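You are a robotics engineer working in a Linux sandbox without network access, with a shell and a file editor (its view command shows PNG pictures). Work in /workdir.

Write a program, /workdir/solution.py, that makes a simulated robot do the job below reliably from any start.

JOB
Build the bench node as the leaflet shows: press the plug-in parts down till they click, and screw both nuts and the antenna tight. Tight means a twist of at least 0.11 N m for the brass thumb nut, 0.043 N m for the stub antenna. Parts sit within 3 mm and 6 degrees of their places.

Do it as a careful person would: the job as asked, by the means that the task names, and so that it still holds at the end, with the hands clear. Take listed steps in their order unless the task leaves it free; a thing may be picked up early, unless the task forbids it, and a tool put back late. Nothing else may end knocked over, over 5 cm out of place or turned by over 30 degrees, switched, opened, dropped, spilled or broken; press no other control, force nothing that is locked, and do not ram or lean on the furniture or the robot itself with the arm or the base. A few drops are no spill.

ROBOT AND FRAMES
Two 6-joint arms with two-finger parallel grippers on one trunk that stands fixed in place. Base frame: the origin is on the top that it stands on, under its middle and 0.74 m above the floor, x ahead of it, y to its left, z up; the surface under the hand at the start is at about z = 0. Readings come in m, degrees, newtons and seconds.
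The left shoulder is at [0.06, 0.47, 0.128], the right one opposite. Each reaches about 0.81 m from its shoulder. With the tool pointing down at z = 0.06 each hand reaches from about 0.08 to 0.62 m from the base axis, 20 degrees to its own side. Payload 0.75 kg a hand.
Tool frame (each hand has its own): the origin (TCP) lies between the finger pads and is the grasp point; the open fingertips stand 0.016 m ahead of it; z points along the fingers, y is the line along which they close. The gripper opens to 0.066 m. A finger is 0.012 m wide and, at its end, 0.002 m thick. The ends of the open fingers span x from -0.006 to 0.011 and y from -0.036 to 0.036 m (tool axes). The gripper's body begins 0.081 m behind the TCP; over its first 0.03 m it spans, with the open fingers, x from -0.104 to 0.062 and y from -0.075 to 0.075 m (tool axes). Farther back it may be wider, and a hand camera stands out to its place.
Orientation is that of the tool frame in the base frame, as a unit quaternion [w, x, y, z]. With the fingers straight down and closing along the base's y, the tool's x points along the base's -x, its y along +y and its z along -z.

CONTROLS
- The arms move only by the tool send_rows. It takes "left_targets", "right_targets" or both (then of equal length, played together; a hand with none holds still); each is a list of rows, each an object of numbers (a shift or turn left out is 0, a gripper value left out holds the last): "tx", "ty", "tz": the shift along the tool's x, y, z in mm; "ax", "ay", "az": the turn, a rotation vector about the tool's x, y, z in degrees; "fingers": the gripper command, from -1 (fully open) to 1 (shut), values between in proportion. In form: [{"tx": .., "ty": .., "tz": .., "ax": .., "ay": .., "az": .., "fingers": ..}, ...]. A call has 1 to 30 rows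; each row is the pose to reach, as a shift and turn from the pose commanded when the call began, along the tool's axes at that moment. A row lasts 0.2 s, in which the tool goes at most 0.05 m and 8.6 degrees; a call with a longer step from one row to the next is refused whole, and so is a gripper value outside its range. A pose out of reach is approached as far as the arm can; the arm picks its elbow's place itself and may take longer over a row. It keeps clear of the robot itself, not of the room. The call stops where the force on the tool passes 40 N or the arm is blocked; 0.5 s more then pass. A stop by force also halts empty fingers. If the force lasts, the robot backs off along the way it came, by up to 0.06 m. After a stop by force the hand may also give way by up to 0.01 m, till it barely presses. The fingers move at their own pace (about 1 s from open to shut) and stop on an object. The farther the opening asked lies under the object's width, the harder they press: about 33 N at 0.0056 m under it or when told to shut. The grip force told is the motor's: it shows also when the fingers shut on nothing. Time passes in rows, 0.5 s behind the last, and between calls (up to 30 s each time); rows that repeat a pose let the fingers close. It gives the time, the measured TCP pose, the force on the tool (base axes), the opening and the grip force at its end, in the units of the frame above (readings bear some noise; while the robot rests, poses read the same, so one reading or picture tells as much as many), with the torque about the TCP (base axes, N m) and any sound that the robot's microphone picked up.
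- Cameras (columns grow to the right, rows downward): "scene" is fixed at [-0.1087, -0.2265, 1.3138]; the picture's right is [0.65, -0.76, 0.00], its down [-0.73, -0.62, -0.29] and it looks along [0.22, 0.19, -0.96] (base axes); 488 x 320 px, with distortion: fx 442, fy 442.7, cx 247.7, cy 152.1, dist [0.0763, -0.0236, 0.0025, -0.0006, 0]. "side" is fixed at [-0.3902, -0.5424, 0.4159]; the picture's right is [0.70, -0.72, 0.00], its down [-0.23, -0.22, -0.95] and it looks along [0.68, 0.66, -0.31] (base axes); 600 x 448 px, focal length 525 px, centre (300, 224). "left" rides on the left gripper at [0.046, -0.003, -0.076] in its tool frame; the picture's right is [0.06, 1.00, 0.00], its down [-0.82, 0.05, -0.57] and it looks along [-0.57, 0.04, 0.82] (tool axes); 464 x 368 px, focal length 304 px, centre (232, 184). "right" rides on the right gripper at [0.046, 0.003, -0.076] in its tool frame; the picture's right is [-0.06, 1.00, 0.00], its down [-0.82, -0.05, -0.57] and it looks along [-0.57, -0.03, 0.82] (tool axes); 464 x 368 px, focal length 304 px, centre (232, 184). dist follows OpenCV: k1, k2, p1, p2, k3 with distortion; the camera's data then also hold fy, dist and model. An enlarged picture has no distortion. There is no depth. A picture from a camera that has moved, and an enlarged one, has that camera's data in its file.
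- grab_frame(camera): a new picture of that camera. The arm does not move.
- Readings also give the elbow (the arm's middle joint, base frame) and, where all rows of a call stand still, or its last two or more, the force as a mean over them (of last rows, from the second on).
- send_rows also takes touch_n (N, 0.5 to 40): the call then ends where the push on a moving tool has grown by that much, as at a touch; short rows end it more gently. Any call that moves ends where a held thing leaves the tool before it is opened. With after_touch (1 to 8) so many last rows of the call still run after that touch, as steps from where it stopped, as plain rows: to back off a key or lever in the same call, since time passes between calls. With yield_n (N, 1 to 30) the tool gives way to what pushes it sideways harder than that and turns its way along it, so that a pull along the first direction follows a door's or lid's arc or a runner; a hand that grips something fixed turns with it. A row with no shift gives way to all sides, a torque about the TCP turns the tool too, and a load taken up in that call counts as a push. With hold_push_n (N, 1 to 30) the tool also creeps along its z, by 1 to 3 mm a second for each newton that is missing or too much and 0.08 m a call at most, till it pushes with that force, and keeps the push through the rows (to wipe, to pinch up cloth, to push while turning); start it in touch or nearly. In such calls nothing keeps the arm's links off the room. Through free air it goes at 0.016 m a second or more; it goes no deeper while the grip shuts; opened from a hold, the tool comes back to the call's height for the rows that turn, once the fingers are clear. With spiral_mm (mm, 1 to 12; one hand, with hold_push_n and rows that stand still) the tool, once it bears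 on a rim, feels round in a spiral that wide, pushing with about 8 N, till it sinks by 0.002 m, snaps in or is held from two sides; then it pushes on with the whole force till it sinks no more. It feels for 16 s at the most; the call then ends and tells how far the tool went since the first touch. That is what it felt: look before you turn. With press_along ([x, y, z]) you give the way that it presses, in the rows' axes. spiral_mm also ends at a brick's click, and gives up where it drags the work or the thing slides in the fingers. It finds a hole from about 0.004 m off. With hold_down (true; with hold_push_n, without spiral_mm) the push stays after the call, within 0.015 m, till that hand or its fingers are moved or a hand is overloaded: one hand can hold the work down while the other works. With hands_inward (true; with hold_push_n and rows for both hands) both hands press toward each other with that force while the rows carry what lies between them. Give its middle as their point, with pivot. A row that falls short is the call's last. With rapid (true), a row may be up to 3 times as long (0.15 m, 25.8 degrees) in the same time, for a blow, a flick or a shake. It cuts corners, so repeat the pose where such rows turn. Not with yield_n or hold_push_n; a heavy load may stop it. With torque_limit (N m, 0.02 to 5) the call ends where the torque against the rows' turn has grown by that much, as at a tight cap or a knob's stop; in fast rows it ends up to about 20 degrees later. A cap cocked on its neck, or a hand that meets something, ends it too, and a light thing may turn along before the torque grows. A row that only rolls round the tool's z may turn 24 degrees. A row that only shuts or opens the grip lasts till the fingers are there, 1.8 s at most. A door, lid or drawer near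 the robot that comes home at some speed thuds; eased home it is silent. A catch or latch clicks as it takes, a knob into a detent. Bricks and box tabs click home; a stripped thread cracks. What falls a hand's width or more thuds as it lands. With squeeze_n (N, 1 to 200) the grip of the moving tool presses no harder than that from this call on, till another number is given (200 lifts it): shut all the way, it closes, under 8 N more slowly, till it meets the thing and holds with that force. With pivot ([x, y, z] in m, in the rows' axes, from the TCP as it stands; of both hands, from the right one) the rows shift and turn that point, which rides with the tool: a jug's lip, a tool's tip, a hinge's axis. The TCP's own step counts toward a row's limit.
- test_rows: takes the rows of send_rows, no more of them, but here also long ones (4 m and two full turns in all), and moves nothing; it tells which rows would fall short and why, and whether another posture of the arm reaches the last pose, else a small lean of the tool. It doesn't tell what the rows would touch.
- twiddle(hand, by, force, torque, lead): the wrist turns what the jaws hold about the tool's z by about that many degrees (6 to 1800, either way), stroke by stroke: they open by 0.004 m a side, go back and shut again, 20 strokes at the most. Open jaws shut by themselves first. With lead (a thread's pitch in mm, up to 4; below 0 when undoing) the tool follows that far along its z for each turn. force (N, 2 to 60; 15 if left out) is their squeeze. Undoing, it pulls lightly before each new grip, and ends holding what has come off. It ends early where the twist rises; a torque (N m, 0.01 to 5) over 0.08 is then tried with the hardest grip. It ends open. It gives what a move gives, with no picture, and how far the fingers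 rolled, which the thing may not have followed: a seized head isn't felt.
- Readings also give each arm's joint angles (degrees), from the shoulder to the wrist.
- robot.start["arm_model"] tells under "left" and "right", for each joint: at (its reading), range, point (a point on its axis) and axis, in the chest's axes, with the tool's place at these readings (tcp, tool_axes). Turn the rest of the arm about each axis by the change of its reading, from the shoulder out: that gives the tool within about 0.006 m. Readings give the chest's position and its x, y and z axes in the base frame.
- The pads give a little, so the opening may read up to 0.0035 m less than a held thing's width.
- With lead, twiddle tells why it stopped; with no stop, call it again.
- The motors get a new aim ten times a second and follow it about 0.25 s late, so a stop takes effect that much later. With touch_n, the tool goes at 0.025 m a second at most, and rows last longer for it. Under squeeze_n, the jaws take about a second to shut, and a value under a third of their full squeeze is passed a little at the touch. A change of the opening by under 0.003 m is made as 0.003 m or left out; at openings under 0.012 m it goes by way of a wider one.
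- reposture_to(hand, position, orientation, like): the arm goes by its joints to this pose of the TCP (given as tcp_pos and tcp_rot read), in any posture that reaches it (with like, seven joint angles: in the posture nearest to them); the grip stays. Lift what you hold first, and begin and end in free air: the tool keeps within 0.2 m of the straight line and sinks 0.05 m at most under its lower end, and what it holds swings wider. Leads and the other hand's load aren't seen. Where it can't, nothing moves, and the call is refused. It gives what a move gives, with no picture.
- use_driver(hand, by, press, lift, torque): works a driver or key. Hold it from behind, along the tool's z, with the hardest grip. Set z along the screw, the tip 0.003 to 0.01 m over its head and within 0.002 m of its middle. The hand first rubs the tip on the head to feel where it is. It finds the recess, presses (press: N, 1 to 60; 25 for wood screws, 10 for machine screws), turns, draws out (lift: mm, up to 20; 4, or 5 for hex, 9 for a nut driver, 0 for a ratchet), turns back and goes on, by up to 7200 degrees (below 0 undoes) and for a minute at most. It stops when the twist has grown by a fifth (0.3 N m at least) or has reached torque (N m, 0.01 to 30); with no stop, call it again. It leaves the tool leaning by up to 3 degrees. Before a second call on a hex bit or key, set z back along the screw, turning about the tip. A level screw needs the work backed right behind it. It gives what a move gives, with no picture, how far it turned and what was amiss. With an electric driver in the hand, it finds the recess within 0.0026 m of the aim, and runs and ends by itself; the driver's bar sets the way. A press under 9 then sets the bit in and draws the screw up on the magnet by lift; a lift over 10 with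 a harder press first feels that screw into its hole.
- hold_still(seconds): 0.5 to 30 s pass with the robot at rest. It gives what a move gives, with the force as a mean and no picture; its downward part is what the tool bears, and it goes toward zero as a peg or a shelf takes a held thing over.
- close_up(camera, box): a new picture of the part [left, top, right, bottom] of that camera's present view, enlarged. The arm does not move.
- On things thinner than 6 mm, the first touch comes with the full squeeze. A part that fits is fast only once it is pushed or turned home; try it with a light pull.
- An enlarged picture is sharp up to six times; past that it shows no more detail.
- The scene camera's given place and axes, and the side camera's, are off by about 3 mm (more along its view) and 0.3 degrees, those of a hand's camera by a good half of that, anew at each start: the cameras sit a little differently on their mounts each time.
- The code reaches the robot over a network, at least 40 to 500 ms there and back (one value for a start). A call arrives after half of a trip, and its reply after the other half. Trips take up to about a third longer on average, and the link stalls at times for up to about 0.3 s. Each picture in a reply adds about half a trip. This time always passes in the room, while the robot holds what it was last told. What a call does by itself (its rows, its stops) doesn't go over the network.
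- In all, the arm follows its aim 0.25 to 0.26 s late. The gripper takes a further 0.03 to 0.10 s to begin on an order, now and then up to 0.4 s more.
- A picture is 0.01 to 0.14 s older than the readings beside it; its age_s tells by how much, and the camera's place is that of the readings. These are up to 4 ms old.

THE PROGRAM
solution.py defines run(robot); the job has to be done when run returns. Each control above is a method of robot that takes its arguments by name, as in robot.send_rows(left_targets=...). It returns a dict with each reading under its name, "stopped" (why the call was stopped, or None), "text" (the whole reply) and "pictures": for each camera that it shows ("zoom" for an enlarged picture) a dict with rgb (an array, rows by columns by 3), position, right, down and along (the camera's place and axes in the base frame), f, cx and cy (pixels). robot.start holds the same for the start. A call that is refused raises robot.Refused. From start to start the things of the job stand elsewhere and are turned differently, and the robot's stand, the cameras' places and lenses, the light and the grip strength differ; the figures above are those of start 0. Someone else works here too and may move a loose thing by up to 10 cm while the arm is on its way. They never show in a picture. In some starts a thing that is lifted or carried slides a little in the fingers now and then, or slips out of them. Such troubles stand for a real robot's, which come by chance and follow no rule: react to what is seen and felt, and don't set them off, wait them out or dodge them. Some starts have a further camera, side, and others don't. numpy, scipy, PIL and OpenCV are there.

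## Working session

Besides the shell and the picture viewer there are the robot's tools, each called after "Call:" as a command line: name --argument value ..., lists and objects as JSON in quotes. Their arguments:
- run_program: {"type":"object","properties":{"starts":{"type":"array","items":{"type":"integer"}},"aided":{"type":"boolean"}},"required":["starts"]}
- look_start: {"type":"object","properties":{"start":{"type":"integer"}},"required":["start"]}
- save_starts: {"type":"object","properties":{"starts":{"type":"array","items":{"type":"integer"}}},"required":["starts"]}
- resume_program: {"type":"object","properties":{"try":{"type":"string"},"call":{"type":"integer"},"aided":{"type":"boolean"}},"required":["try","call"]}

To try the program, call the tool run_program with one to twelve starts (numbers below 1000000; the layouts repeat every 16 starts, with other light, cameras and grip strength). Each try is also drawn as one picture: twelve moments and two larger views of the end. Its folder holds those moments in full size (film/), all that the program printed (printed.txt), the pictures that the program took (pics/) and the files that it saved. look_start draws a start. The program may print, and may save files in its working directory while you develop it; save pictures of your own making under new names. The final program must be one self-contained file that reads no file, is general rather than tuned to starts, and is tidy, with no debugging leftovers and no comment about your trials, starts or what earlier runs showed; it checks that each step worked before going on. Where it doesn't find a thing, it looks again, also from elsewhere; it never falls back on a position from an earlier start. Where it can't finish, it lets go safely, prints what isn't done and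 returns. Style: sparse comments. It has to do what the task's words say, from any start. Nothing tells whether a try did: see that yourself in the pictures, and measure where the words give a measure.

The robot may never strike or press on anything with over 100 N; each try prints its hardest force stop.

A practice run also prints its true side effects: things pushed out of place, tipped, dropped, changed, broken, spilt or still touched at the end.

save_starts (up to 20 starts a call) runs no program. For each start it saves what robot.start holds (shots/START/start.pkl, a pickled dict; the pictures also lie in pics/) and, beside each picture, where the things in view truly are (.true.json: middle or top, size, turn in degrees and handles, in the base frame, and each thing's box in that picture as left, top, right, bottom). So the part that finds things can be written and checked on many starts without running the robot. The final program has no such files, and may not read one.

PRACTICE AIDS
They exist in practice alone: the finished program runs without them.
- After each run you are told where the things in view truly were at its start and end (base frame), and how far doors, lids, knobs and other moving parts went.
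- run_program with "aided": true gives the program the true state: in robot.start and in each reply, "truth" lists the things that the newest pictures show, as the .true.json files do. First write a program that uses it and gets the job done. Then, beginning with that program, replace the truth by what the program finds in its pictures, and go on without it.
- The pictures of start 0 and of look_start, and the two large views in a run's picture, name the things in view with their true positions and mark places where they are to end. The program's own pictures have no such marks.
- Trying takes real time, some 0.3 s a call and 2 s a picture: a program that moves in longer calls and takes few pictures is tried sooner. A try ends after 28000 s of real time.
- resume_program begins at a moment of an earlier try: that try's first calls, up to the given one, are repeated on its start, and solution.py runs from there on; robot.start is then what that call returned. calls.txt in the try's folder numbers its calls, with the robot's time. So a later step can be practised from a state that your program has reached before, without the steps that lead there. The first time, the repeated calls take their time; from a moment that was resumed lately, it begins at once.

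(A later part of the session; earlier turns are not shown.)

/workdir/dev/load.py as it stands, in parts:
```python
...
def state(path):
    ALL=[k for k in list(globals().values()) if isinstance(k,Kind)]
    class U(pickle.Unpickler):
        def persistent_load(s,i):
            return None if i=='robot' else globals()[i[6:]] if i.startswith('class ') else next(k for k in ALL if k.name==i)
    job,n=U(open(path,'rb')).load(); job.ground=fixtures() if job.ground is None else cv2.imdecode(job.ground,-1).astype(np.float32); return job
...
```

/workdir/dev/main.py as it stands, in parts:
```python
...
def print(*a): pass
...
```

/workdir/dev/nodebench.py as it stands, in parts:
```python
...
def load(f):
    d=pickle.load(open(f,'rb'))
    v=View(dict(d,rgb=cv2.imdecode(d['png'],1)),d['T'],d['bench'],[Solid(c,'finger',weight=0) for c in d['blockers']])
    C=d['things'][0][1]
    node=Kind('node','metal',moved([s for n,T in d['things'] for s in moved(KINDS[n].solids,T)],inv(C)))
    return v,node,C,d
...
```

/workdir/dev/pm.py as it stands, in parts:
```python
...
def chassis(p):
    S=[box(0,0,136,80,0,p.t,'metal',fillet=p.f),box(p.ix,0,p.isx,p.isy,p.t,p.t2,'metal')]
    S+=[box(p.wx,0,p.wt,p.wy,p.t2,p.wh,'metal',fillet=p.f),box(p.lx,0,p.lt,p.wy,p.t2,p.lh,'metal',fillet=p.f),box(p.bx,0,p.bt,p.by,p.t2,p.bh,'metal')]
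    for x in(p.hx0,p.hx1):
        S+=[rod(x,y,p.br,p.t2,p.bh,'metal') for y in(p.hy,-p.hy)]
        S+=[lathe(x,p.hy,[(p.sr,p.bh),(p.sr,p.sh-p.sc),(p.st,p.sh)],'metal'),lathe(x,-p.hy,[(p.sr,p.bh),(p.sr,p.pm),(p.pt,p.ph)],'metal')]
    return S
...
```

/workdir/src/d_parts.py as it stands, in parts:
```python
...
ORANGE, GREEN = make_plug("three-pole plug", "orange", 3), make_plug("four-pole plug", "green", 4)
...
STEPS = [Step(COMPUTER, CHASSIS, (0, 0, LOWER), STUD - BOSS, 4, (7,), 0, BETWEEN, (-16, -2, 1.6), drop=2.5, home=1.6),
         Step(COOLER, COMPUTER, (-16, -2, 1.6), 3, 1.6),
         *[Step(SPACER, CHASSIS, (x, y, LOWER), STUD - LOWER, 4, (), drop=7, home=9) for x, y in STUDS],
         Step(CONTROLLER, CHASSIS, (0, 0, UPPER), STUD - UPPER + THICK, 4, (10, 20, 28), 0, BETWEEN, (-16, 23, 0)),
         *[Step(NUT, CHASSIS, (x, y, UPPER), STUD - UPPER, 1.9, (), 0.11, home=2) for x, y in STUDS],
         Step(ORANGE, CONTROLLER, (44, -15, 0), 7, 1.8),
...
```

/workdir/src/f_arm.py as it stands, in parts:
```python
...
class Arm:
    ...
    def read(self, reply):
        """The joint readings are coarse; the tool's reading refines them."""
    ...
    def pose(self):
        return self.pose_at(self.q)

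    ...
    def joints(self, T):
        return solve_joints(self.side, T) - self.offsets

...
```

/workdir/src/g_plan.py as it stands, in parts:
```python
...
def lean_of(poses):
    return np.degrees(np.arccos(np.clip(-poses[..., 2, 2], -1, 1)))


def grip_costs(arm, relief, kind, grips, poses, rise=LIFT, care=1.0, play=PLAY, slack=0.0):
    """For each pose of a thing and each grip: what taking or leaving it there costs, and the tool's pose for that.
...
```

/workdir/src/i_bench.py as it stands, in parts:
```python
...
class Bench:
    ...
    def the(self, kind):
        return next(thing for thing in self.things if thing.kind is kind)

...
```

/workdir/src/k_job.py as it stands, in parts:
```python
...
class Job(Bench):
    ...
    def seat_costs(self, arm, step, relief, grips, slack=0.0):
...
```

View /tmp/m.png

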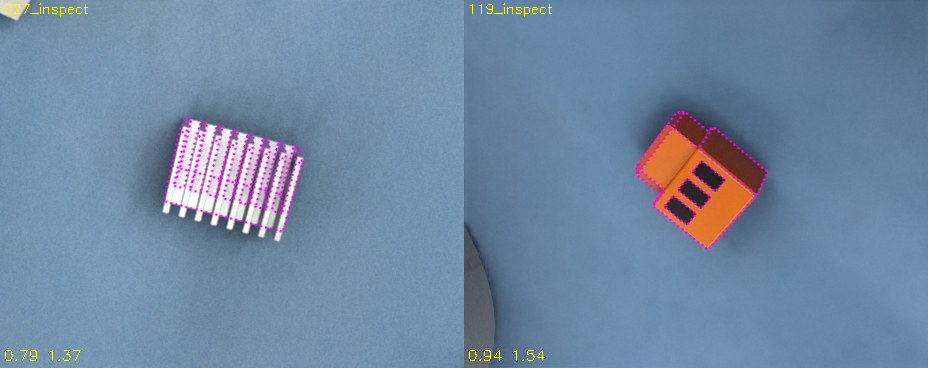

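View /tmp/g.png

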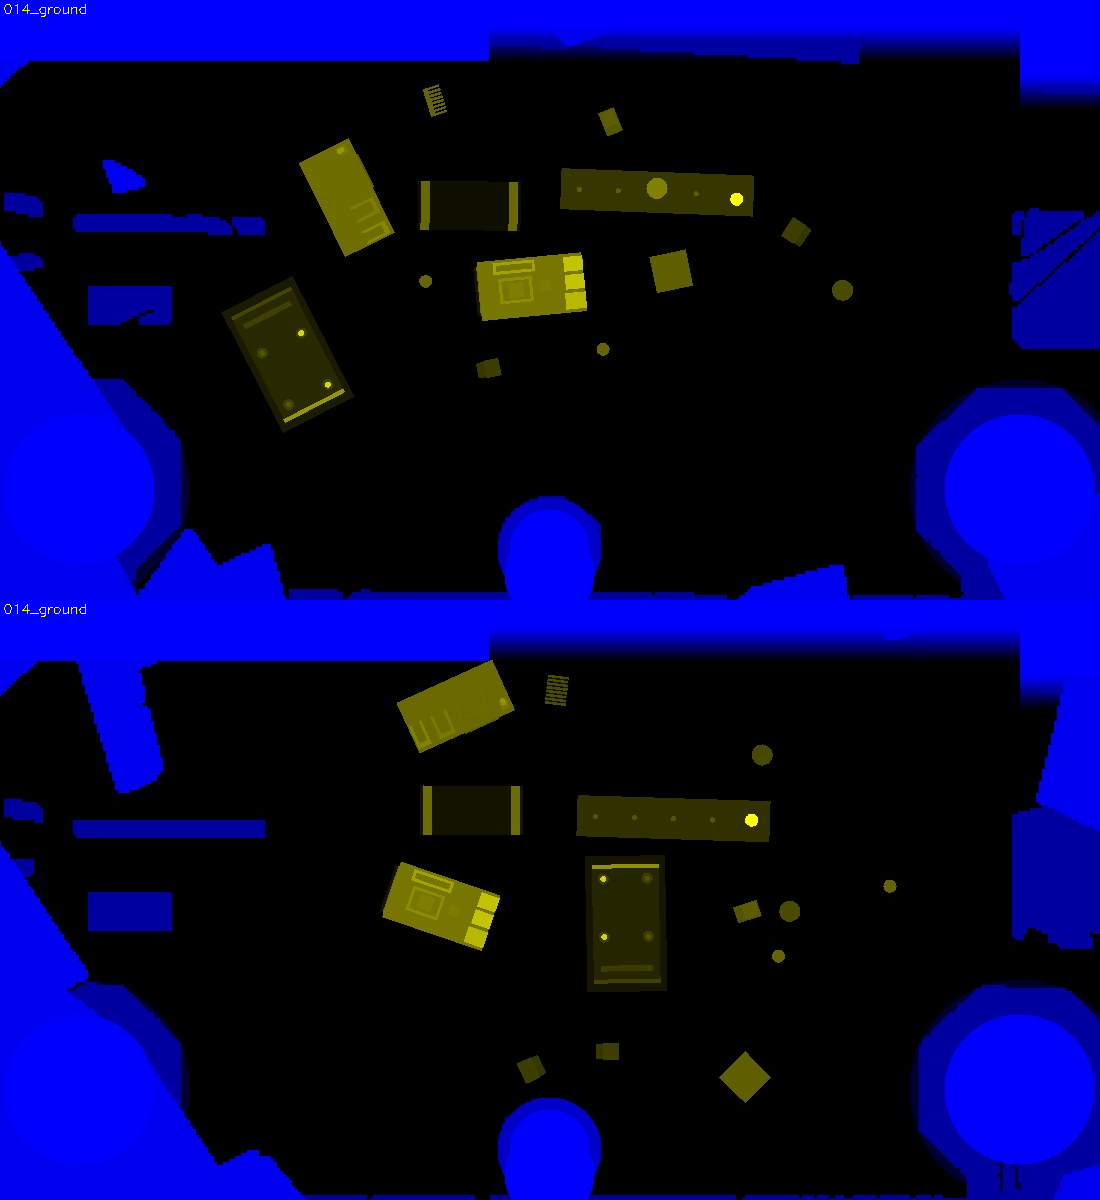

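```bash
cd /workdir && cat src/h_zfind.py; cat src/e_vision.py
```

```text
# ---------------------------------------------------------------- finding things

ON_BENCH = (6, 6, 1.5, 0.7, 0.7, 8)
ASKEW = (20, 20, 12, 12, 12, 15)
CHROMA = hue(tone(COLOUR))[:, :2]


def solids_of(things):
    return [solid for thing in things for solid in thing.solids()]


def strange(view, solids):
    """What is neither bench nor finger nor one of the solids, at half the size."""
    known = np.maximum(view.cover(solids, 0.5), view.cover(view.blockers, 0.5))
    return np.clip(1 - 2 * view.paints[0], 0, 1) * (1 - grown(known, int(4 / view.pixel(view.onto(view.centre, 10.0)) / 2) + 1))


def spots(views, kind, known, count):
    """Places where a kind's paint stands alone and no known thing explains it, each with a view that shows it well."""
    solids, found = solids_of(known), []
    for view in views:
        places = view.onto(np.stack(np.meshgrid(*(np.arange(0.5, n - 1, 2) for n in view.size)), -1), 10.0)
        alike = view.cover(solids, 0.5, lambda solid: norm(CHROMA[solid.paint] - CHROMA[kind.paint]) < 0.35)
        tinted = view.paints[norm(CHROMA - CHROMA[kind.paint], axis=1) < 0.15].max(0)
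        share = tinted * (1 - view.paints[0]) * (1 - grown(np.maximum(alike, 1 - view.free(0.5)), 2))
        size = kind.radius / view.pixel(view.onto(view.centre, 10.0)) / 2
        outer, inner = (cv2.boxFilter(strange(view, solids), -1, (int(size * k),) * 2, normalize=False) for k in (3.4, 2.0))
        crowded = (outer - inner) / (7.5 * size ** 2)
        merit = cv2.GaussianBlur(share, (0, 0), 0.45 * size, borderType=cv2.BORDER_CONSTANT) / (1 + (crowded / 0.2) ** 2)
        peaks = (merit >= maximum_filter(merit, int(size) + 2)) & (merit > 0.04) & (Relief.at(FIXTURES, places) < 25)
        found += [(value, view, place) for value, place in zip(merit[peaks], places[peaks])]
    best = []
    for _, view, place in sorted(found, key=lambda spot: -spot[0]):
        near = [other is view for other, at in best if norm(place - at) < kind.radius + 5]
        if len(near) < 2 and not any(near):
            best.append((view, place))
    return best[:count]


def peg_spots(views, kind, known):
    """Where a round part would be on each free peg, with the view that has it farthest from the fingers and the rim."""
    places = [apply(block.T, (x, 0, 8 + kind.middle[2])) for block in known if block.kind is PEGS and kind.round for x in PEG_XS]
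    places = [at for at in places if all(norm((at - thing.middle)[:2]) > 10 for thing in known if thing.kind.round)]
    rooms = [cv2.distanceTransform(np.pad(view.free(0.5), 1).astype(np.uint8), cv2.DIST_L2, 3) for view in views]

    def room(n, at):
        u, v = np.clip(views[n].project(at) / 2 + 1, 0, np.array(rooms[n].shape[::-1]) - 1).astype(int)
        return rooms[n][v, u]

    choices = [(max(range(len(views)), key=lambda n: room(n, at)), at) for at in places]
    return [(views[n], at) for n, at in choices if room(n, at) > 3]


def guesses(eye, kind, place, levels, tilts):
    """The ways in which a thing may lie with its middle on the line of sight to a place."""
    for level, tilt, R in itertools.product(levels, tilts, kind.attitudes):
        T = kind.resting(R @ rot(tilt), 0, 0, level)
        middle = apply(T, kind.middle)
        yield shift(*eye + (place - eye) * (middle[2] - eye[2]) / (place[2] - eye[2]) - middle) @ T


def recognise(view, kind, place, reach, known, askew=False):
    """The best fit of a kind that shows near a place, on the bench or on a known thing, and perhaps leaning."""
    eye, solids = view.T[:3, 3], solids_of(known)
    under = [s.corners[:, 2].max() for s in solids if np.ptp(s.corners[:, :2], axis=0).max() > 9
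             and np.isfinite(cast([s], place + 200 * Z, -Z[None])[0][0])]
    levels = {0.0, REST_TOP} if kind is COMPUTER else {0.0} if kind.radius > 40 else {max(under, default=0.0)}
    found = identify(view, kind, list(guesses(eye, kind, place, levels, [0 * Z])), reach, ON_BENCH)
    if askew and found.support < 0.72:
        tilts = [0 * Z, X * 20, X * -20, Y * 20, Y * -20]
        other = identify(view, kind, list(guesses(eye, kind, place, {0.0, max(under, default=0.0)}, tilts)), reach, ASKEW)
        found = other if other.score > found.score + 0.08 else found
    own, step = view.cover(moved(kind.solids, found.T), 0.5), int(2 / view.pixel(place)) + 1
    ring = grown(own, 2 * step) > grown(own, step)
    found.score -= strange(view, solids)[ring].mean() if ring.any() else 1
    return found


def sightings(views, kind, known, count=10, askew=False):
    """Where a kind may be, the likeliest first."""
    fits = [recognise(view, kind, place, 0.7 * kind.radius + 3, known, askew and n < 3)
            for n, (view, place) in enumerate(spots(views, kind, known, count))]
    fits += [recognise(view, kind, place, 6, known) for view, place in peg_spots(views, kind, known)]
    return sorted(fits, key=lambda f: -f.score)


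def clutter(views, known):
    """Heights to keep clear of, where the views show neither bare bench nor a known thing."""
    x, y = np.meshgrid(*(np.arange(0, n, 3) + 1 + start for n, start in zip(GRID_SIZE, GRID)), indexing="ij")
    seen, bare = np.zeros((2, *x.shape))
    for view in views:
        at = view.project(np.stack([x, y, 0 * x], -1)).astype(np.float32) / 2
        shown, odd = (cv2.remap(m, at, None, cv2.INTER_NEAREST) for m in (view.free(0.5), strange(view, solids_of(known))))
        seen, bare = seen + shown, bare + shown * (odd < 0.5)
    heights = np.where(seen == 0, 60, 40 * (bare < 0.4 * seen)).astype(np.float32)
    return cv2.resize(cv2.morphologyEx(heights, cv2.MORPH_OPEN, np.ones((3, 3))), GRID_SIZE[::-1], interpolation=cv2.INTER_NEAREST)


# ---------------------------------------------------------------- pictures

def tone(rgb):
    return np.log(rgb + np.float32(30))


def hue(toned):
    """Two colour differences and the brightness."""
    return np.stack([toned[..., 0] - toned[..., 1], toned[..., 2] - toned[..., 1], toned.mean(-1)], -1)


def grown(mask, by):
    return cv2.dilate(mask, np.ones((2 * by + 1,) * 2))


class View:
    """A picture without distortion, balanced so that the bench has its own colour."""

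    def __init__(self, picture, T, bench, blockers=()):
        self.T, self.blockers = T, list(blockers)
        self.f, self.centre = picture["f"], np.array([picture["cx"], picture["cy"]]) - 0.5
        self.rgb = np.asarray(picture["rgb"], np.float32)
        self.size = np.array(self.rgb.shape[1::-1])
        self.balance(bench)

    def balance(self, bench):
        few = self.rgb[::4, ::4].reshape(-1, 3)
        for width in (0.12, 0.07):
            off = hue(tone(few)) - hue(tone(np.asarray(bench, np.float32)))
            near = (norm(off[:, :2], axis=1) < width) & (np.abs(off[:, 2]) < 0.35)
            if near.mean() > 0.12:
                bench = np.median(few[near], axis=0)
        self.bench = bench
        self.image = tone(self.rgb * (COLOUR[0] / bench).astype(np.float32))
        self.blurred = {}

    def blur(self, sigma):
        if sigma not in self.blurred:
            self.blurred[sigma] = cv2.GaussianBlur(self.image, (0, 0), sigma)
        return self.blurred[sigma]

    def project(self, points):
        q = apply(inv(self.T), points)
        return q[..., :2] / np.maximum(q[..., 2:], 1) * self.f + self.centre

    def rays(self, pixels):
        u = (np.asarray(pixels, float) - self.centre) / self.f
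        return np.concatenate([u, np.ones_like(u[..., :1])], -1) @ self.T[:3, :3].T

    def onto(self, pixels, z):
        rays = self.rays(pixels)
        return self.T[:3, 3] + rays * ((z - self.T[2, 3]) / rays[..., 2:])

    def inside(self, pixels, margin=0):
        return ((pixels >= margin) & (pixels <= self.size - 1 - margin)).all(-1)

    def pixel(self, point):
        return max(apply(inv(self.T), point)[2], 10) / self.f

    def cover(self, solids, scale, counts=lambda solid: 1):
        """1 where one of the solids that count lies uppermost in the picture."""
        mask = np.zeros(np.round(self.size[::-1] * scale).astype(int), np.float32)
        for solid in sorted(solids, key=lambda s: s.corners[:, 2].max()):
            if apply(inv(self.T), solid.corners)[:, 2].min() > 1:
                polygon = cv2.convexHull(np.round(self.project(solid.corners) * scale).astype(np.int32))
                cv2.fillConvexPoly(mask, polygon, float(counts(solid)))
        return mask

    def free(self, scale=1.0):
        """1 where the fingers don't hide the scene."""
        return 1 - grown(self.cover(self.blockers, scale), 2)

    def paints(self):
        """The likeness to each paint, at half the size."""
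        return likeness(cv2.GaussianBlur(cv2.resize(self.image, None, fx=0.5, fy=0.5, interpolation=cv2.INTER_AREA), (0, 0), 0.7))

    def edges(self, solids, T, others=(), spacing=5.0):
        """The outline of solids at T that lies in the picture; others may hide it."""
        pixel = self.pixel(apply(T, corners(solids).mean(0)))
        others = moved(self.blockers + list(others), inv(T))
        points, across, *rest = outline(solids, apply(inv(T), self.T[:3, 3]), pixel, others, spacing)
        at = self.project(apply(T, points))
        normal = unit(self.project(apply(T, points + 0.1 * across)) - at)
        keep = self.inside(at, 3)
        return [a[keep] for a in (points, at, normal, *rest)]

    def steps(self, at, normal, near, far, reach, count=3):
        """The clearest colour steps within reach across each point: where they lie and how clear they are."""
        stride = max(1.0, round(reach / (2.7 * count)))
        s = np.arange(-np.ceil(reach / stride) - 2, np.ceil(reach / stride) + 3) * stride
        image, along = self.blur(0.7 * stride), normal[:, ::-1] * [-1, 1]
        profile = 0
        for k in (-1.5, 0, 1.5):
            u = ((at + k * along)[:, None] + s[:, None] * normal[:, None]).astype(np.float32)
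            profile = profile + cv2.remap(image, u[..., 0], u[..., 1], cv2.INTER_LINEAR, None, cv2.BORDER_REPLICATE)
        slope = (profile[:, 2:] - profile[:, :-2]) / 3
        size = norm(slope, axis=2)
        expected = tone(COLOUR[far]) - tone(COLOUR[near])
        trust = (np.minimum(TRUST[near], TRUST[far]) * np.minimum(norm(expected, axis=1) / 0.7, 1))[:, None]
        size *= 1 - trust * np.clip(0.55 - (unit(slope) * unit(expected)[:, None]).sum(2), 0, 0.85)
        a, b, c = size[:, :-2], size[:, 1:-1], size[:, 2:]
        peaks = np.where((b > a) & (b >= c), b, 0)
        best = np.argsort(-peaks, axis=1)[:, :count]
        fine = s[2:-2] + stride * np.clip(0.5 * (a - c) / np.minimum(a - 2 * b + c, -1e-6), -0.5, 0.5)
        height = np.take_along_axis(peaks, best, 1)
        clear = height ** 2 / (height ** 2 + 0.11 ** 2) * np.sqrt(height / (height[:, :1] + 1e-6))
        return np.take_along_axis(fine, best, 1), clear


class Fit:
    """A pose, the share of its outline that the pictures bear out, that outline's length and the pose's spread."""

    def __init__(self, T, support=0.0, length=0.0, spread=None):
        self.T, self.support, self.length, self.score = T, support, length, 0.0
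        self.spread = np.eye(6) * 1e4 if spread is None else spread


def fit(views, solids, T, reaches=(10, 5, 3), others=(), loose=(30, 30, 30, 20, 20, 20), axes=None, prior=None):
    """Pull the outline onto the pictures' edges. loose is the doubt about the prior: shifts and turns along axes."""
    prior = T if prior is None else prior
    axes = np.kron(np.eye(2), np.eye(3) if axes is None else axes[:3, :3])
    stiff = axes @ np.diag(1.0 / np.square(np.array(loose, float))) @ axes.T
    result = Fit(T)
    for reach in reaches:
        found = []
        for view in views:
            points, at, normal, weight, near, far = view.edges(solids, T, others, max(4.0, reach * 0.7))
            if len(points):
                found.append((view, points, at, normal, weight, *view.steps(at, normal, near, far, reach)))
        if sum(len(f[1]) for f in found) < 8:
            return Fit(T)
        for width in np.maximum(reach * np.array([0.7, 0.5, 0.35, 0.25]), 0.9):
            H = stiff.copy()
            g = -stiff @ np.r_[T[:3, 3] - prior[:3, 3], rotvec(T[:3, :3] @ prior[:3, :3].T)]
            held = total = length = 0.0
            for view, points, at, normal, weight, offsets, clear in found:
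                P = apply(T, points)
                now = view.project(P)
                miss = offsets - ((now - at) * normal).sum(1)[:, None]
                merit = clear / (1 + (miss / width) ** 2) ** 2
                pick = merit.argmax(1)[:, None]
                miss, merit = np.take_along_axis(miss, pick, 1)[:, 0], np.take_along_axis(merit, pick, 1)[:, 0]
                depth = apply(inv(view.T), P)[:, 2:]
                pull = np.c_[normal * view.f, -(normal * (now - view.centre)).sum(1)] / depth @ view.T[:3, :3].T
                J = np.c_[pull, np.radians(np.cross(P - T[:3, 3], pull))]
                w = weight * merit / (1.5 + (0.15 * view.f / depth[:, 0]) ** 2)
                H += (J.T * w) @ J
                g += (J.T * w) @ miss
                slack = 1.3 + 0.12 * view.f / depth[:, 0]
                held += (weight * np.take_along_axis(clear, pick, 1)[:, 0] * (np.abs(miss) < slack)).sum()
                total += weight.sum()
                length += (weight * depth[:, 0]).sum() / view.f * max(4.0, reach * 0.7)
            step = np.linalg.solve(H, g)
            T = pose(rot(step[3:]) @ T[:3, :3], T[:3, 3] + step[:3])
            result = Fit(T, held / total, length, np.linalg.inv(H))
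    return result


def likeness(toned):
    """For each paint, how well each pixel matches it, from 0 to 1."""
    h = hue(toned)
    maps = []
    for name, colour in zip(PAINTS, COLOUR):
        best = 0
        shades = {"bench": (0.6, 0.8, 1.0, 1.2), "black": (0.4, 1, 1.7), "finger": (0.4, 1.0),
                  "metal": (0.45, 0.65, 0.9, 1.25), "white": (0.6, 0.85, 1.1)}.get(name, (0.45, 0.7, 1.0, 1.3))
        for shade in shades:
            for glare in (0,) if name in ("bench", "finger") else (0, 25):
                off = h - hue(tone(colour * np.float32(shade) + np.float32(glare)))
                width = 0.075 if name == "bench" else 0.09 + 0.13 * norm(hue(tone(colour))[:2])
                best = np.maximum(best, np.exp(-0.5 * ((off[..., 0] ** 2 + off[..., 1] ** 2) / np.float32(width ** 2)
                                                       + (off[..., 2] / 0.2) ** 2)))
        maps.append(best)
    return np.array(maps, np.float32)


class Finder:
    """Slides rendered guesses over a reduced cut of a picture and scores their edges and colours."""

    def __init__(self, view, point, radius, reach, pixel):
        self.view, self.scale = view, min(1.0, view.pixel(point) / pixel)
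        self.reach = int(np.ceil(reach / view.pixel(point) * self.scale))
        half = int(1.5 * radius / view.pixel(point) * self.scale) + self.reach + 4
        self.corner = np.round((view.project(point) + 0.5) * self.scale).astype(int) - half
        small = cv2.resize(view.image, None, fx=self.scale, fy=self.scale, interpolation=cv2.INTER_AREA)
        cut = np.c_[np.eye(2), -self.corner]
        smooth = cv2.GaussianBlur(cv2.warpAffine(small, cut, (2 * half, 2 * half), borderMode=cv2.BORDER_REPLICATE), (0, 0), 0.7)
        gx, gy = (cv2.Sobel(smooth, cv2.CV_32F, *d, scale=0.25) for d in ((1, 0), (0, 1)))
        maps = []
        for a in np.arange(8) * np.pi / 8:
            c, s = np.float32(np.cos(a)), np.float32(np.sin(a))
            edge = np.maximum(norm(c * gx + s * gy, axis=2) - norm(c * gy - s * gx, axis=2), 0)
            edge = edge ** 2 / (edge ** 2 + 0.12 ** 2)
            maps.append(0.5 * (edge + cv2.dilate(edge, np.ones((3, 3)))) - 0.3)
        busy = norm(np.c_[gx, gy], axis=2) ** 2
        maps.append(0.1 - busy / (busy + 0.17 ** 2))
        like = likeness(smooth)
        floor = np.array([0.15 if t > 0.5 else 0.45 for t in TRUST], np.float32)[:, None, None]
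        colour = like * (1 - 0.6 * like[0]) - floor * like[0] - 0.35 * (1 - like) * (TRUST > 0.5)[:, None, None]
        colour[PAINT["hole"]] = 0
        self.maps = (np.concatenate([np.array(maps), colour]) * cv2.warpAffine(view.free(self.scale), cut, (2 * half, 2 * half)))
        self.maps = self.maps.astype(np.float32)

    def template(self, solids, T):
        view, spacing = self.view, 2.5 / self.scale
        eye, pixel = apply(inv(T), view.T[:3, 3]), view.pixel(T[:3, 3])
        points, across, weight, _, _ = outline(solids, eye, pixel, (), spacing)
        at = view.project(apply(T, points))
        normal = view.project(apply(T, points + 0.1 * across)) - at
        bins = np.round(np.arctan2(normal[:, 1], normal[:, 0]) * 8 / np.pi).astype(int) % 8
        low, high = at.min(0), at.max(0)
        step = max(spacing * 0.7, np.sqrt(np.prod(high - low) / 200))
        grid = np.stack(np.meshgrid(*(np.arange(a + step / 2, b + 1, step) for a, b in zip(low, high))), -1).reshape(-1, 2)
        _, paint, _, which = cast(solids, eye, view.rays(grid) @ T[:3, :3])
        grid, paint = grid[which >= 0], paint[which >= 0]
        plain = grid[cKDTree(at).query(grid)[0] > 1.1 * spacing]
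        at = np.round((np.r_[at, plain, grid] + 0.5) * self.scale - 0.5).astype(int) - self.corner
        weight = np.r_[0.55 * weight / weight.sum(), np.full(len(plain) + len(grid), 0.45 / max(len(grid), 1))]
        return np.r_[bins, np.full(len(plain), 8), 9 + paint], at, weight

    def rate(self, solids, T):
        layers, at, weight = self.template(solids, T)
        at = np.clip(at, 0, self.maps.shape[1] - 1)
        return weight @ self.maps[layers, at[:, 1], at[:, 0]]

    def slide(self, solids, T, count):
        """The best places for the guess T within reach and at the same height, with their scores."""
        layers, at, weight = self.template(solids, T)
        at = np.clip(at - self.reach, 0, self.maps.shape[1] - 2 * self.reach - 1)
        windows = np.lib.stride_tricks.sliding_window_view(self.maps, (2 * self.reach + 1,) * 2, (1, 2))
        score = np.tensordot(weight.astype(np.float32), windows[layers, at[:, 1], at[:, 0]], 1)
        peaks = np.argwhere(score >= cv2.dilate(score, np.ones((5, 5))))
        peaks = peaks[np.argsort(-score[tuple(peaks.T)])[:count]]
        middle = apply(T, corners(solids).mean(0))
        places = self.view.onto(self.view.project(middle) + (peaks[:, ::-1] - self.reach) / self.scale, middle[2])
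        return [(score[y, x], shift(*(place - middle)) @ T) for (y, x), place in zip(peaks, places)]


def refine(views, kind, T, doubt, loose, others=(), axes=None, prior=None):
    """Fit a pose that may be off by about doubt (mm). Turns are about the thing's middle."""
    first = np.clip(doubt / min(view.pixel(T[:3, 3]) for view in views), 3.5, 30)
    reaches = np.r_[np.geomspace(first, 3, 2 + int(first > 7) + int(first > 15)), 3]
    centre = shift(*kind.middle)
    result = fit(views, moved(kind.solids, inv(centre)), T @ centre, reaches, others, loose, axes,
                 None if prior is None else prior @ centre)
    result.T = result.T @ inv(centre)
    return result


def search(view, kind, guesses, reach, loose, others=(), tries=3, pixel=None):
    """The best fit among the guesses, each slid within reach; its merit joins colours and edges."""
    pixel = pixel or np.clip(kind.radius / 28, 0.5, 1.8)
    finder = Finder(view, apply(guesses[0], kind.middle), kind.radius, reach, pixel)
    scored = sorted((place for T in guesses for place in finder.slide(kind.solids, T, tries)), key=lambda place: -place[0])
    fits = []
    for score, T in scored[:tries]:
        if not fits or score > scored[0][0] - 0.1:
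            fits.append(refine([view], kind, T, 2.5 * pixel, loose, others))
            fits[-1].score = score
    return max(fits, key=lambda f: f.score + f.support)


def identify(view, kind, guesses, reach, loose, others=()):
    """The best fit among coarse guesses of how a thing lies; its score joins colours and edges."""
    pixel, point = max(kind.radius / 17, view.pixel(apply(guesses[0], kind.middle))), apply(guesses[0], kind.middle)
    coarse, fine = (Finder(view, point, kind.radius, reach + extra, size) for extra, size in ((0, pixel), (4, pixel * 0.6)))
    scored = sorted((coarse.slide(kind.solids, T, 1)[0] for T in guesses), key=lambda place: -place[0])
    fits, tried = [], []
    for score, T in scored:
        if score > scored[0][0] - 0.22 and sum(up @ T[2, :3] > 0.99 for up in tried) < (5 if score > scored[0][0] - 0.06 else 2):
            found = refine([view], kind, T, 2.2 * pixel, loose, others)
            found.score = (fine.rate(kind.solids, found.T) + found.support
                           + 0.2 * np.log(0.01 + found.support * found.length / kind.radius / 8))
            fits.append(found)
            tried.append(T[2, :3])
    return max(fits, key=lambda f: f.score)


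def hops(view, kind, T, others):
    """Small level shifts and turns of a pose, the best first, that would put more of its outline on edges."""
    points, at, normal, weight, near, far = view.edges(kind.solids, T, others)
    if len(points) < 8:
        return []
    P, pixel = apply(T, points), view.pixel(apply(T, kind.middle))
    offsets, clear = view.steps(at, normal, near, far, 4.5 / pixel, 8)
    middle = P.mean(0)
    spin = np.cross(Z, P - middle)
    arm = np.sqrt(np.square(spin).sum(1).mean())
    J = np.array([((view.project(P + 0.1 * way) - at) * normal).sum(1) * 10 for way in (X, Y, spin / arm)])
    grid = np.stack(np.meshgrid(*(np.arange(-n, n + 1) * 0.3 for n in (14, 14, 5)), indexing="ij"), -1)
    ticks = np.arange(-6, 6, 0.05)
    profile = (clear[:, None] / (1 + ((ticks[:, None] - offsets[:, None] * pixel) / (0.25 + pixel)) ** 4)).max(2)
    score = profile[np.arange(len(P)), np.clip((grid @ J * pixel + 6) / 0.05, 0, len(ticks) - 1).astype(int)] @ weight
    peaks = (score >= maximum_filter(score, 3)) & (score > 0.85 * score.max())
    return [shift(*middle + (x, y, 0)) @ turn(Z * np.degrees(a / arm)) @ shift(*-middle) @ T
            for x, y, a in grid[peaks][np.argsort(-score[peaks])[:3]] if norm((x, y, a)) > 0.5]


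def locate(view, kind, T, doubt, loose, others, prior):
    """Fit a thing whose place is known within doubt. Close edges mislead, so several starts are tried."""
    def best(starts, reach):
        return max((refine([view], kind, start, reach, loose, others, prior=prior) for start in starts),
                   key=lambda f: f.support, default=Fit(T))

    found = best([T], min(doubt, 3))
    if doubt > 3 or found.support < 0.7:
        finder = Finder(view, apply(T, kind.middle), kind.radius, max(doubt, 7), max(0.6, doubt / 15))
        slid = sorted(finder.slide(kind.solids, T, 3), key=lambda place: -place[0])
        found = max(found, best([start for score, start in slid if score > slid[0][0] - 0.06], 1.5), key=lambda f: f.support)
    for _ in range(3):
        other = best(hops(view, kind, found.T, others), 0.7)
        if other.support < found.support + 0.005:
            break
        found = other
    show(view, kind, found, "check", others, T)  #D
    return found


def stitch(tiles):
    """Join 2 x 2 tiles, each with an exposure of its own."""
    def joined(a, b):
        bright = (a[:, -1].mean(1) > 50) & (b[:, 0].mean(1) > 50)
        gain = np.median((a[bright, -1] + 1) / (b[bright, 0] + 1), axis=0) if bright.sum() > 10 else 1
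        return np.hstack([a, b * gain]).swapaxes(0, 1)

    return joined(*(joined(*(np.float32(tile) for tile in row)) for row in tiles))
```

```bash
cd /workdir && cat > /tmp/a.py <<'E'
exec(open('/workdir/dev/load.py').read())
job=state('runs/024_start4/state_7.pkl')
th=job.the(ORANGE); step=STEPS[7]
relief=job.relief(th)
print(job.chassis.T, th.T)
for a in job.arms:
  c,t=grip_costs(a,relief,ORANGE,ORANGE.grips,[th.T])
  print(a.side,'take',np.isfinite(c).sum(),c.min())
  c,t=job.seat_costs(a,step,relief,ORANGE.grips)
  print(a.side,'seat',np.isfinite(c).sum(),c.min())
  for g in np.argsort(c[:,0])[:6]: print('   ',c[g,0],a.joints(t[g,0]).round(1),lean_of(t[g,0]),ORANGE.grips[g].width)
  for sl in (1,2):
    c,t=job.seat_costs(a,step,relief,ORANGE.grips,sl); print(sl,np.isfinite(c).sum(),c.min())
E
python3 /tmp/a.py; ls runs/024_start0/pics | tail -5
```

```text
[[ -1.    -0.     0.   221.32]
 [  0.    -1.     0.01 -83.28]
 [  0.     0.01   1.    -0.03]
 [  0.     0.     0.     1.  ]] [[  0.    -1.     0.01  97.87]
 [  0.    -0.01  -1.   -46.91]
 [  1.     0.     0.     6.47]
 [  0.     0.     0.     1.  ]]
right take 0 inf
right seat 30 0.0741368878916482
    0.0741368878916482 [73.5 18.3 97.6  0.2 64.8 73.4] 0.49145503345212116 16.6
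    0.10708504519106381 [ 74.   18.6  97.1   0.2  65.  -16.1] 0.49145503345212116 12
    0.12815496482617206 [  74.3   18.    98.1    0.2   64.7 -105.8] 0.49145503345212116 16.6
    0.20812009510557136 [ 73.8  17.7  98.6   0.2  64.5 163.7] 0.49145503345212116 12
    0.4491508389208375 [73.5 18.1 97.4  0.2 65.3 73.4] 0.49145503345212116 16.6
    0.4820999337863146 [ 74.   18.4  96.9   0.2  65.4 -16.1] 0.49145503345212116 12
1 36 0.0741368878916482
2 38 0.0741368878916482
left take 0 inf
left seat 8 0.5645409098397483
    0.5645409098397483 [-72.4  48.8  46.3 -12.7  90.4 -70.3] 15.1076795636802 16.6
    0.6370832072717831 [-73.   48.2  47.1 -12.8  90.1 109.2] 15.1076795636802 16.6
    0.8708198563740353 [-72.3  48.8  45.8 -12.7  90.9 -70.4] 15.1076795636802 16.6
    0.8785781045514062 [-72.9  48.2  46.7 -12.8  90.5 109.1] 15.1076795636802 16.6
    4.499854346436802 [ -73.4   22.1  106.5  -57.8   15.4 -108.4] 45.48122025479846 12
    4.684253459250026 [ -73.3   21.6  106.8  -57.6   15.5 -108.6] 45.48122025479846 12
1 14 0.5645409098397483
2 14 0.5645409098397483
156_zoom.png
157_zoom.json
157_zoom.png
160_zoom.json
160_zoom.png
```

```bash
cd /workdir && cat dev/reco.py; ls runs/024_start0/pics | tail -4; cat runs/024_start0/pics/134_zoom.json; cat src/c_shape.py; cat src/h_sight.py
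```

```text
import sys,time
exec(open('/workdir/dev/load.py').read())
exec(open('/workdir/dev/aided.py').read().split('def from_truth')[0])
def load_views(d,tag='cal'):
    vs=[]
    for f in sorted(glob.glob(f'{d}/view_{tag}*.pkl')):
        p=pickle.load(open(f,'rb')); r=p['rgb']; h,w=r.shape[0]//2,r.shape[1]//2
        rgb=stitch([[r[:h,:w],r[:h,w:]],[r[h:,:w],r[h:,w:]]])
        vs.append(View(dict(p,rgb=rgb),p['T'],p['bench'],moved(finger_solids(p['width']),p['tool'])))
    return vs
def truths(d,kind):
    return [true_pose(kind,dict(centre=c,yaw=y,tilt=t)) for n,c,y,t in pickle.load(open(d+'/truth.pkl','rb')) if NAMES.get(n) is kind]
def err(kind,T,ts):
    if not ts: return -1,-1
    t=min(ts,key=lambda t:norm(apply(t,kind.middle)-apply(T,kind.middle)))
    return norm(apply(t,kind.middle)-apply(T,kind.middle)),min(gap(T@S,t)[1] for S in kind.symmetry)
ORDER=[COMPUTER,CONTROLLER,CHASSIS,PEGS,REST,RADIO,GREEN,ORANGE,NUT,NUT,FAN,COOLER,ANTENNA,SPACER,SPACER]
if __name__=='__main__':
  for d in sys.argv[1:]:
    vs=load_views(d); known=[]; out=[]; t0=time.time()
    for kind in ORDER:
        fs=sightings(vs,kind,known); ts=truths(d,kind)
        es=[err(kind,f.T,ts) for f in fs]
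        good=[f.score for f,e in zip(fs,es) if e[0]<22]; bad=[f.score for f,e in zip(fs,es) if e[0]>=22]
        if not fs: out.append(f'{kind.name[:5]} NONE'); continue
        flag='' if es[0][0]<17 and (es[0][1]<15 or kind is NUT) else f'!!{es[0][0]:.0f},{es[0][1]:.0f}'
        out.append(f"{kind.name[:5]} {max(good,default=0):.2f}/{max(bad,default=0):.2f}{flag}")
        known.append(Thing(kind,fs[0].T))
        if kind is COMPUTER: known.append(Thing(REST,REST.resting(rot(Z*heading(fs[0].T[:3,0])),*apply(fs[0].T,(-5,0,0))[:2])))
    print(d[5:],f'{time.time()-t0:.0f}s',' '.join(out),flush=True)
157_zoom.json
157_zoom.png
160_zoom.json
160_zoom.png
# ---------------------------------------------------------------- shapes

# Colour under the light that gives the bench its own, and how far that colour can be trusted.
PAINTS = {
    "bench": ((100, 135, 172), 1.0), "metal": ((205, 207, 208), 0.2), "white": ((225, 225, 220), 0.6),
    "black": ((38, 38, 40), 0.9), "grey": ((135, 138, 145), 0.6), "brass": ((190, 155, 45), 0.8),
    "pcb": ((48, 125, 62), 0.9), "navy": ((42, 46, 84), 0.8), "red": ((195, 45, 50), 1.0),
    "orange": ((225, 112, 45), 1.0), "green": ((45, 160, 100), 1.0), "hole": ((60, 70, 80), 0.0),
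    "slate": ((78, 78, 82), 0.8), "finger": ((25, 25, 25), 0.9),
}
PAINT = {name: i for i, name in enumerate(PAINTS)}
COLOUR = np.array([c for c, _ in PAINTS.values()], np.float32)
TRUST = np.array([t for _, t in PAINTS.values()])


class Solid:
    """A convex piece. Only edges with weight are matched in pictures."""

    def __init__(self, points, paint, fillet=0.0, weight=1.0):
        hull = ConvexHull(np.asarray(points, float))
        self.paint, self.corners = PAINT[paint], hull.points[hull.vertices]
        normals = hull.equations[:, :3]
        self.planes = hull.equations[np.unique(hull.equations.round(5) + 0.0, axis=0, return_index=True)[1]]
        i, k = np.nonzero(hull.neighbors > np.arange(len(normals))[:, None])
        j = hull.neighbors[i, k]
        ends = [hull.points[hull.simplices[i, (k + n) % 3]] for n in (1, 2)]
        edges = np.c_[ends[0], ends[1], normals[i], normals[j], np.tile([fillet, weight], (len(i), 1))]
        keep = ((normals[i] * normals[j]).sum(1) < 0.9999) & (norm(ends[0] - ends[1], axis=1) > 0.1)
        if np.ptp(self.corners, axis=0).min() < 0.1:
            thin = np.ptp(self.corners, axis=0).argmin()
            keep &= ends[0][:, thin] > self.corners[:, thin].mean()
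        self.edges = edges[keep & (weight > 0)]

    def moved(self, T):
        other = object.__new__(Solid)
        R = T[:3, :3]
        other.paint, other.corners = self.paint, apply(T, self.corners)
        normals = self.planes[:, :3] @ R.T
        other.planes = np.c_[normals, self.planes[:, 3] - normals @ T[:3, 3]]
        e = self.edges
        other.edges = np.c_[apply(T, e[:, :3]), apply(T, e[:, 3:6]), e[:, 6:9] @ R.T, e[:, 9:12] @ R.T, e[:, 12:]]
        return other


def moved(solids, T):
    return [s.moved(T) for s in solids]


def corners(solids):
    return np.concatenate([s.corners for s in solids])


def layer(outline, z):
    return [(x, y, z) for x, y in outline]


def rect(x, y, sx, sy):
    return [(x + i * sx / 2, y + j * sy / 2) for i, j in ((-1, -1), (1, -1), (1, 1), (-1, 1))]


def circle(x, y, r, n=24):
    r *= 1 + 3.3 / n ** 2
    return [(x + r * np.cos(a), y + r * np.sin(a)) for a in np.arange(n) * 2 * np.pi / n]


def prism(outline, z0, z1, paint, **kw):
    return Solid(layer(outline, z0) + layer(outline, z1), paint, **kw)


def box(x, y, sx, sy, z0, z1, paint, **kw):
    return prism(rect(x, y, sx, sy), z0, z1, paint, **kw)


def lathe(x, y, profile, paint, **kw):
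    return Solid([p for r, z in profile for p in layer(circle(x, y, r), z)], paint, **kw)


def rod(x, y, r, z0, z1, paint, **kw):
    return lathe(x, y, [(r, z0), (r, z1)], paint, **kw)


def decal(outline, z, paint, **kw):
    return prism(outline, z, z + 0.02, paint, **kw)


def socket(x, y, sx, sy, wall, lead, z0, z1, paint):
    """Four walls with a lead-in round an opening of sx by sy."""
    rings = [(rect(x, y, sx + 2 * grow, sy + 2 * grow), z)
             for grow, z in ((0, z0), (0, z1 - lead), (lead, z1), (wall, z1), (wall, z0))]
    return [Solid([(*ring[k % 4], z) for ring, z in rings for k in (i, i + 1)], paint) for i in range(4)]


def cast(solids, eye, rays):
    """Where rays from the eye first meet the solids: distance (in ray lengths), paint, normal, solid."""
    depth, paint = np.full(len(rays), np.inf), np.zeros(len(rays), int)
    normal, which = np.zeros((len(rays), 3)), np.full(len(rays), -1)
    if not len(rays):
        return depth, paint, normal, which
    frame = swing(unit(rays).mean(0), Z)
    seen = rays @ frame.T
    u, v = seen[:, 0] / seen[:, 2], seen[:, 1] / seen[:, 2]
    for n, solid in enumerate(solids):
        c = (solid.corners - eye) @ frame.T
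        if c[:, 2].min() > 1:
            (u0, v0), (u1, v1) = (c[:, :2] / c[:, 2:]).min(0), (c[:, :2] / c[:, 2:]).max(0)
            near = np.flatnonzero((u >= u0) & (u <= u1) & (v >= v0) & (v <= v1))
        else:
            near = np.arange(len(rays))
        if not len(near):
            continue
        slope = rays[near] @ solid.planes[:, :3].T + 1e-12
        t = -(solid.planes[:, :3] @ eye + solid.planes[:, 3]) / slope
        entries = np.where(slope < 0, t, -np.inf)
        face = entries.argmax(1)
        enter = entries[np.arange(len(near)), face]
        hit = (enter < np.where(slope > 0, t, np.inf).min(1)) & (enter > 0) & (enter < depth[near])
        at = near[hit]
        depth[at], paint[at], normal[at], which[at] = enter[hit], solid.paint, solid.planes[face[hit], :3], n
    return depth, paint, normal, which


def outline(solids, eye, pixel, others=(), spacing=5.0):
    """Points on the edges that show from the eye, with their direction, weight and the paints beside them."""
    e = np.concatenate([np.c_[s.edges, np.full(len(s.edges), n)] for n, s in enumerate(solids)])
    facing = [(e[:, k:k + 3] * (eye - e[:, :3])).sum(1) > 0 for k in (6, 9)]
    rim = facing[0] != facing[1]
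    keep = rim | (facing[0] & ((e[:, 6:9] * e[:, 9:12]).sum(1) < 0.87))
    e, rim = e[keep], rim[keep]
    along = e[:, 3:6] - e[:, :3]
    length = norm(np.cross(along, unit(e[:, :3] - eye)), axis=1) / (pixel * spacing)
    count = np.maximum(np.round(length), 1).astype(int)
    k = np.repeat(np.arange(len(e)), count)
    share = (np.arange(len(k)) - np.repeat(np.cumsum(count) - count, count) + 0.5) / count[k]
    points, along, e, rim = e[k, :3] + along[k] * share[:, None], unit(along[k]), e[k], rim[k]
    weight = e[:, 13] * np.minimum(length / count, 1.3)[k]
    across = unit(np.cross(points - eye, along))
    mitre = e[:, 6:9] + e[:, 9:12]
    flip = np.where((across * mitre).sum(1) < 0, -1, 1)[:, None]
    across, along = across * flip, along * flip
    probes = np.r_[points - across * pixel * 0.6, points + across * pixel * 0.6]
    depth, paint, normal, which = cast(list(solids) + list(others), eye, probes - eye)
    n = len(points)
    depth = (np.minimum(depth, 9.0) - 1) * norm(probes - eye, axis=1)
    shown = ((depth > -0.5 - 2.5 * pixel) | (which == np.tile(e[:, 14], 2))).reshape(2, n).all(0)
    contrast = paint[:n] != paint[n:]
    shaded = ((normal[:n] * normal[n:]).sum(1) < 0.87) | (np.abs(depth[:n] - depth[n:]) > 1 + 5 * pixel)
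    fillet = e[:, 12:13]
    points = points + fillet * (np.where(rim[:, None], across, unit(mitre))
                                - mitre / (1 + (e[:, 6:9] * e[:, 9:12]).sum(1))[:, None])
    dark = np.maximum(COLOUR[paint[:n]], COLOUR[paint[n:]]).max(1) < 50
    weight = weight * np.where(dark, 0.2, np.where(contrast, 1.0, np.where(fillet[:, 0] > 0, 0.3, 0.5)))
    keep = shown & (contrast | shaded) & (which[:n] < len(solids))
    return points[keep], across[keep], weight[keep], paint[:n][keep], paint[n:][keep]


# ---------------------------------------------------------------- calibration

TIP = shift(z=16)
OFFSET_DOUBT = np.array([1.5, 1.0, 1.0, 4.0, 4.0, 4.0, 0.2, 0.2, 0.1])


def calibrate_eye(arm, enough):
    """Find the camera's true place on the hand from the open fingertips in its picture."""
    picture, _, width = arm.snap(np.tile(arm.camera["rgb"].shape[1::-1], 2) * (0.2, 0.1, 0.8, 0.7))
    view, fingers = View(picture, arm.eye, arm.bench), moved(finger_solids(width), inv(TIP))
    found = max((fit([view], fingers, shift(*start) @ TIP, (24, 16, 10, 6, 4, 3, 3), loose=(2, 2, 3, 0.2, 0.2, 0.2), prior=TIP)
                 for start in itertools.product((-2, 2), (-1.5, 1.5), (-3, 3))), key=lambda f: f.support)
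    note("eye", arm.side, found.support, found.T[:3, 3] - TIP[:3, 3], rotvec(found.T))  #D
    if found.support > enough:
        arm.eye, arm.lean = TIP @ inv(found.T) @ arm.eye, np.zeros(3)
    return found.support > enough


def adjust_offsets(arms, sightings, board):
    """Joint offsets, turns of the cameras about the fingertips and a level pose of the board that fit all sightings."""
    stiff = np.diag(1 / np.r_[OFFSET_DOUBT, OFFSET_DOUBT, 1e3, 1e3, 1e3] ** 2)
    slack = np.diag(np.square([0.3, 0.3, 0.4, 0.25, 0.25, 0.06]))
    for width in (1e5, 1e4, 300, 40, 15, 15):
        H, misfits = stiff.copy(), []
        g = -stiff @ np.r_[arms[0].offsets, arms[0].lean, arms[1].offsets, arms[1].lean, 0, 0, 0]
        for arm, q, seen, spread in sightings:
            tool = arm.pose_at(q)
            T, tip = tool @ arm.eye @ seen, tool @ TIP
            miss = np.r_[board[:3, 3] - T[:3, 3], rotvec(board @ inv(T))]
            J, k = np.zeros((6, 21)), 9 * arms.index(arm)
            J[:, k:k + 6], J[:, 18:] = jacobian(arm.side, q + arm.offsets, T[:3, 3]), -np.eye(6)[:, [0, 1, 5]]
            J[:, k + 6:k + 9] = np.r_[np.radians(np.cross(tip[:3, :3].T, T[:3, 3] - tip[:3, 3])).T, tip[:3, :3]]
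            W = np.linalg.inv(spread + slack)
            misfits.append(miss @ W @ miss)
            W /= 1 + misfits[-1] / width
            H, g = H + J.T @ W @ J, g + J.T @ W @ miss
        step = np.linalg.solve(H, g)
        for arm, own in zip(arms, step[:18].reshape(2, 9)):
            arm.offsets, arm.lean = arm.offsets + own[:6], arm.lean + own[6:]
            arm.eye = TIP @ turn(own[6:]) @ inv(TIP) @ arm.eye
        board = shift(*step[18:20]) @ board @ turn(Z * step[20])
    note('   misfits', np.array(misfits), [np.square(np.r_[a.offsets, a.lean] / OFFSET_DOUBT).sum().round(1) for a in arms])  #D
    return board, np.median(misfits)

cat: runs/024_start0/pics/134_zoom.json: No such file or directory
```

```bash
cd /workdir && cat > /tmp/a.py <<'E'
import json
exec(open('/workdir/dev/load.py').read())
def view_of(job,path):
    j=json.load(open(path+'.json')); rgb=cv2.imread(path+'.png')[...,::-1]
    u,_,vt=np.linalg.svd(np.c_[j['right'],j['down'],j['along']]); C=pose(u@vt,np.array(j['position'])*1000)
    return j,rgb,C
job=state('runs/024_start0/state_1.pkl')
j,rgb,C=view_of(job,'runs/024_start0/pics/160_zoom'); print(j)
E
python3 /tmp/a.py; ls runs/024_start0/pics | wc -l;  ls runs/024_start2/pics | wc -l; du -sh runs/024_start2; df -h /workdir | tail -1
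```

```text
{'position': [0.4788, 0.075, 0.2573], 'right': [-0.7885, -0.6151, -0.0025], 'down': [-0.5508, 0.7043, 0.448], 'along': [-0.2739, 0.3545, -0.8941], 'f': 1073.1, 'cx': 236.2, 'cy': 404.4, 'age_s': 0.035}
142
512
97M	runs/024_start2
/dev/vda        252G  4.5G   77G   6% /
```

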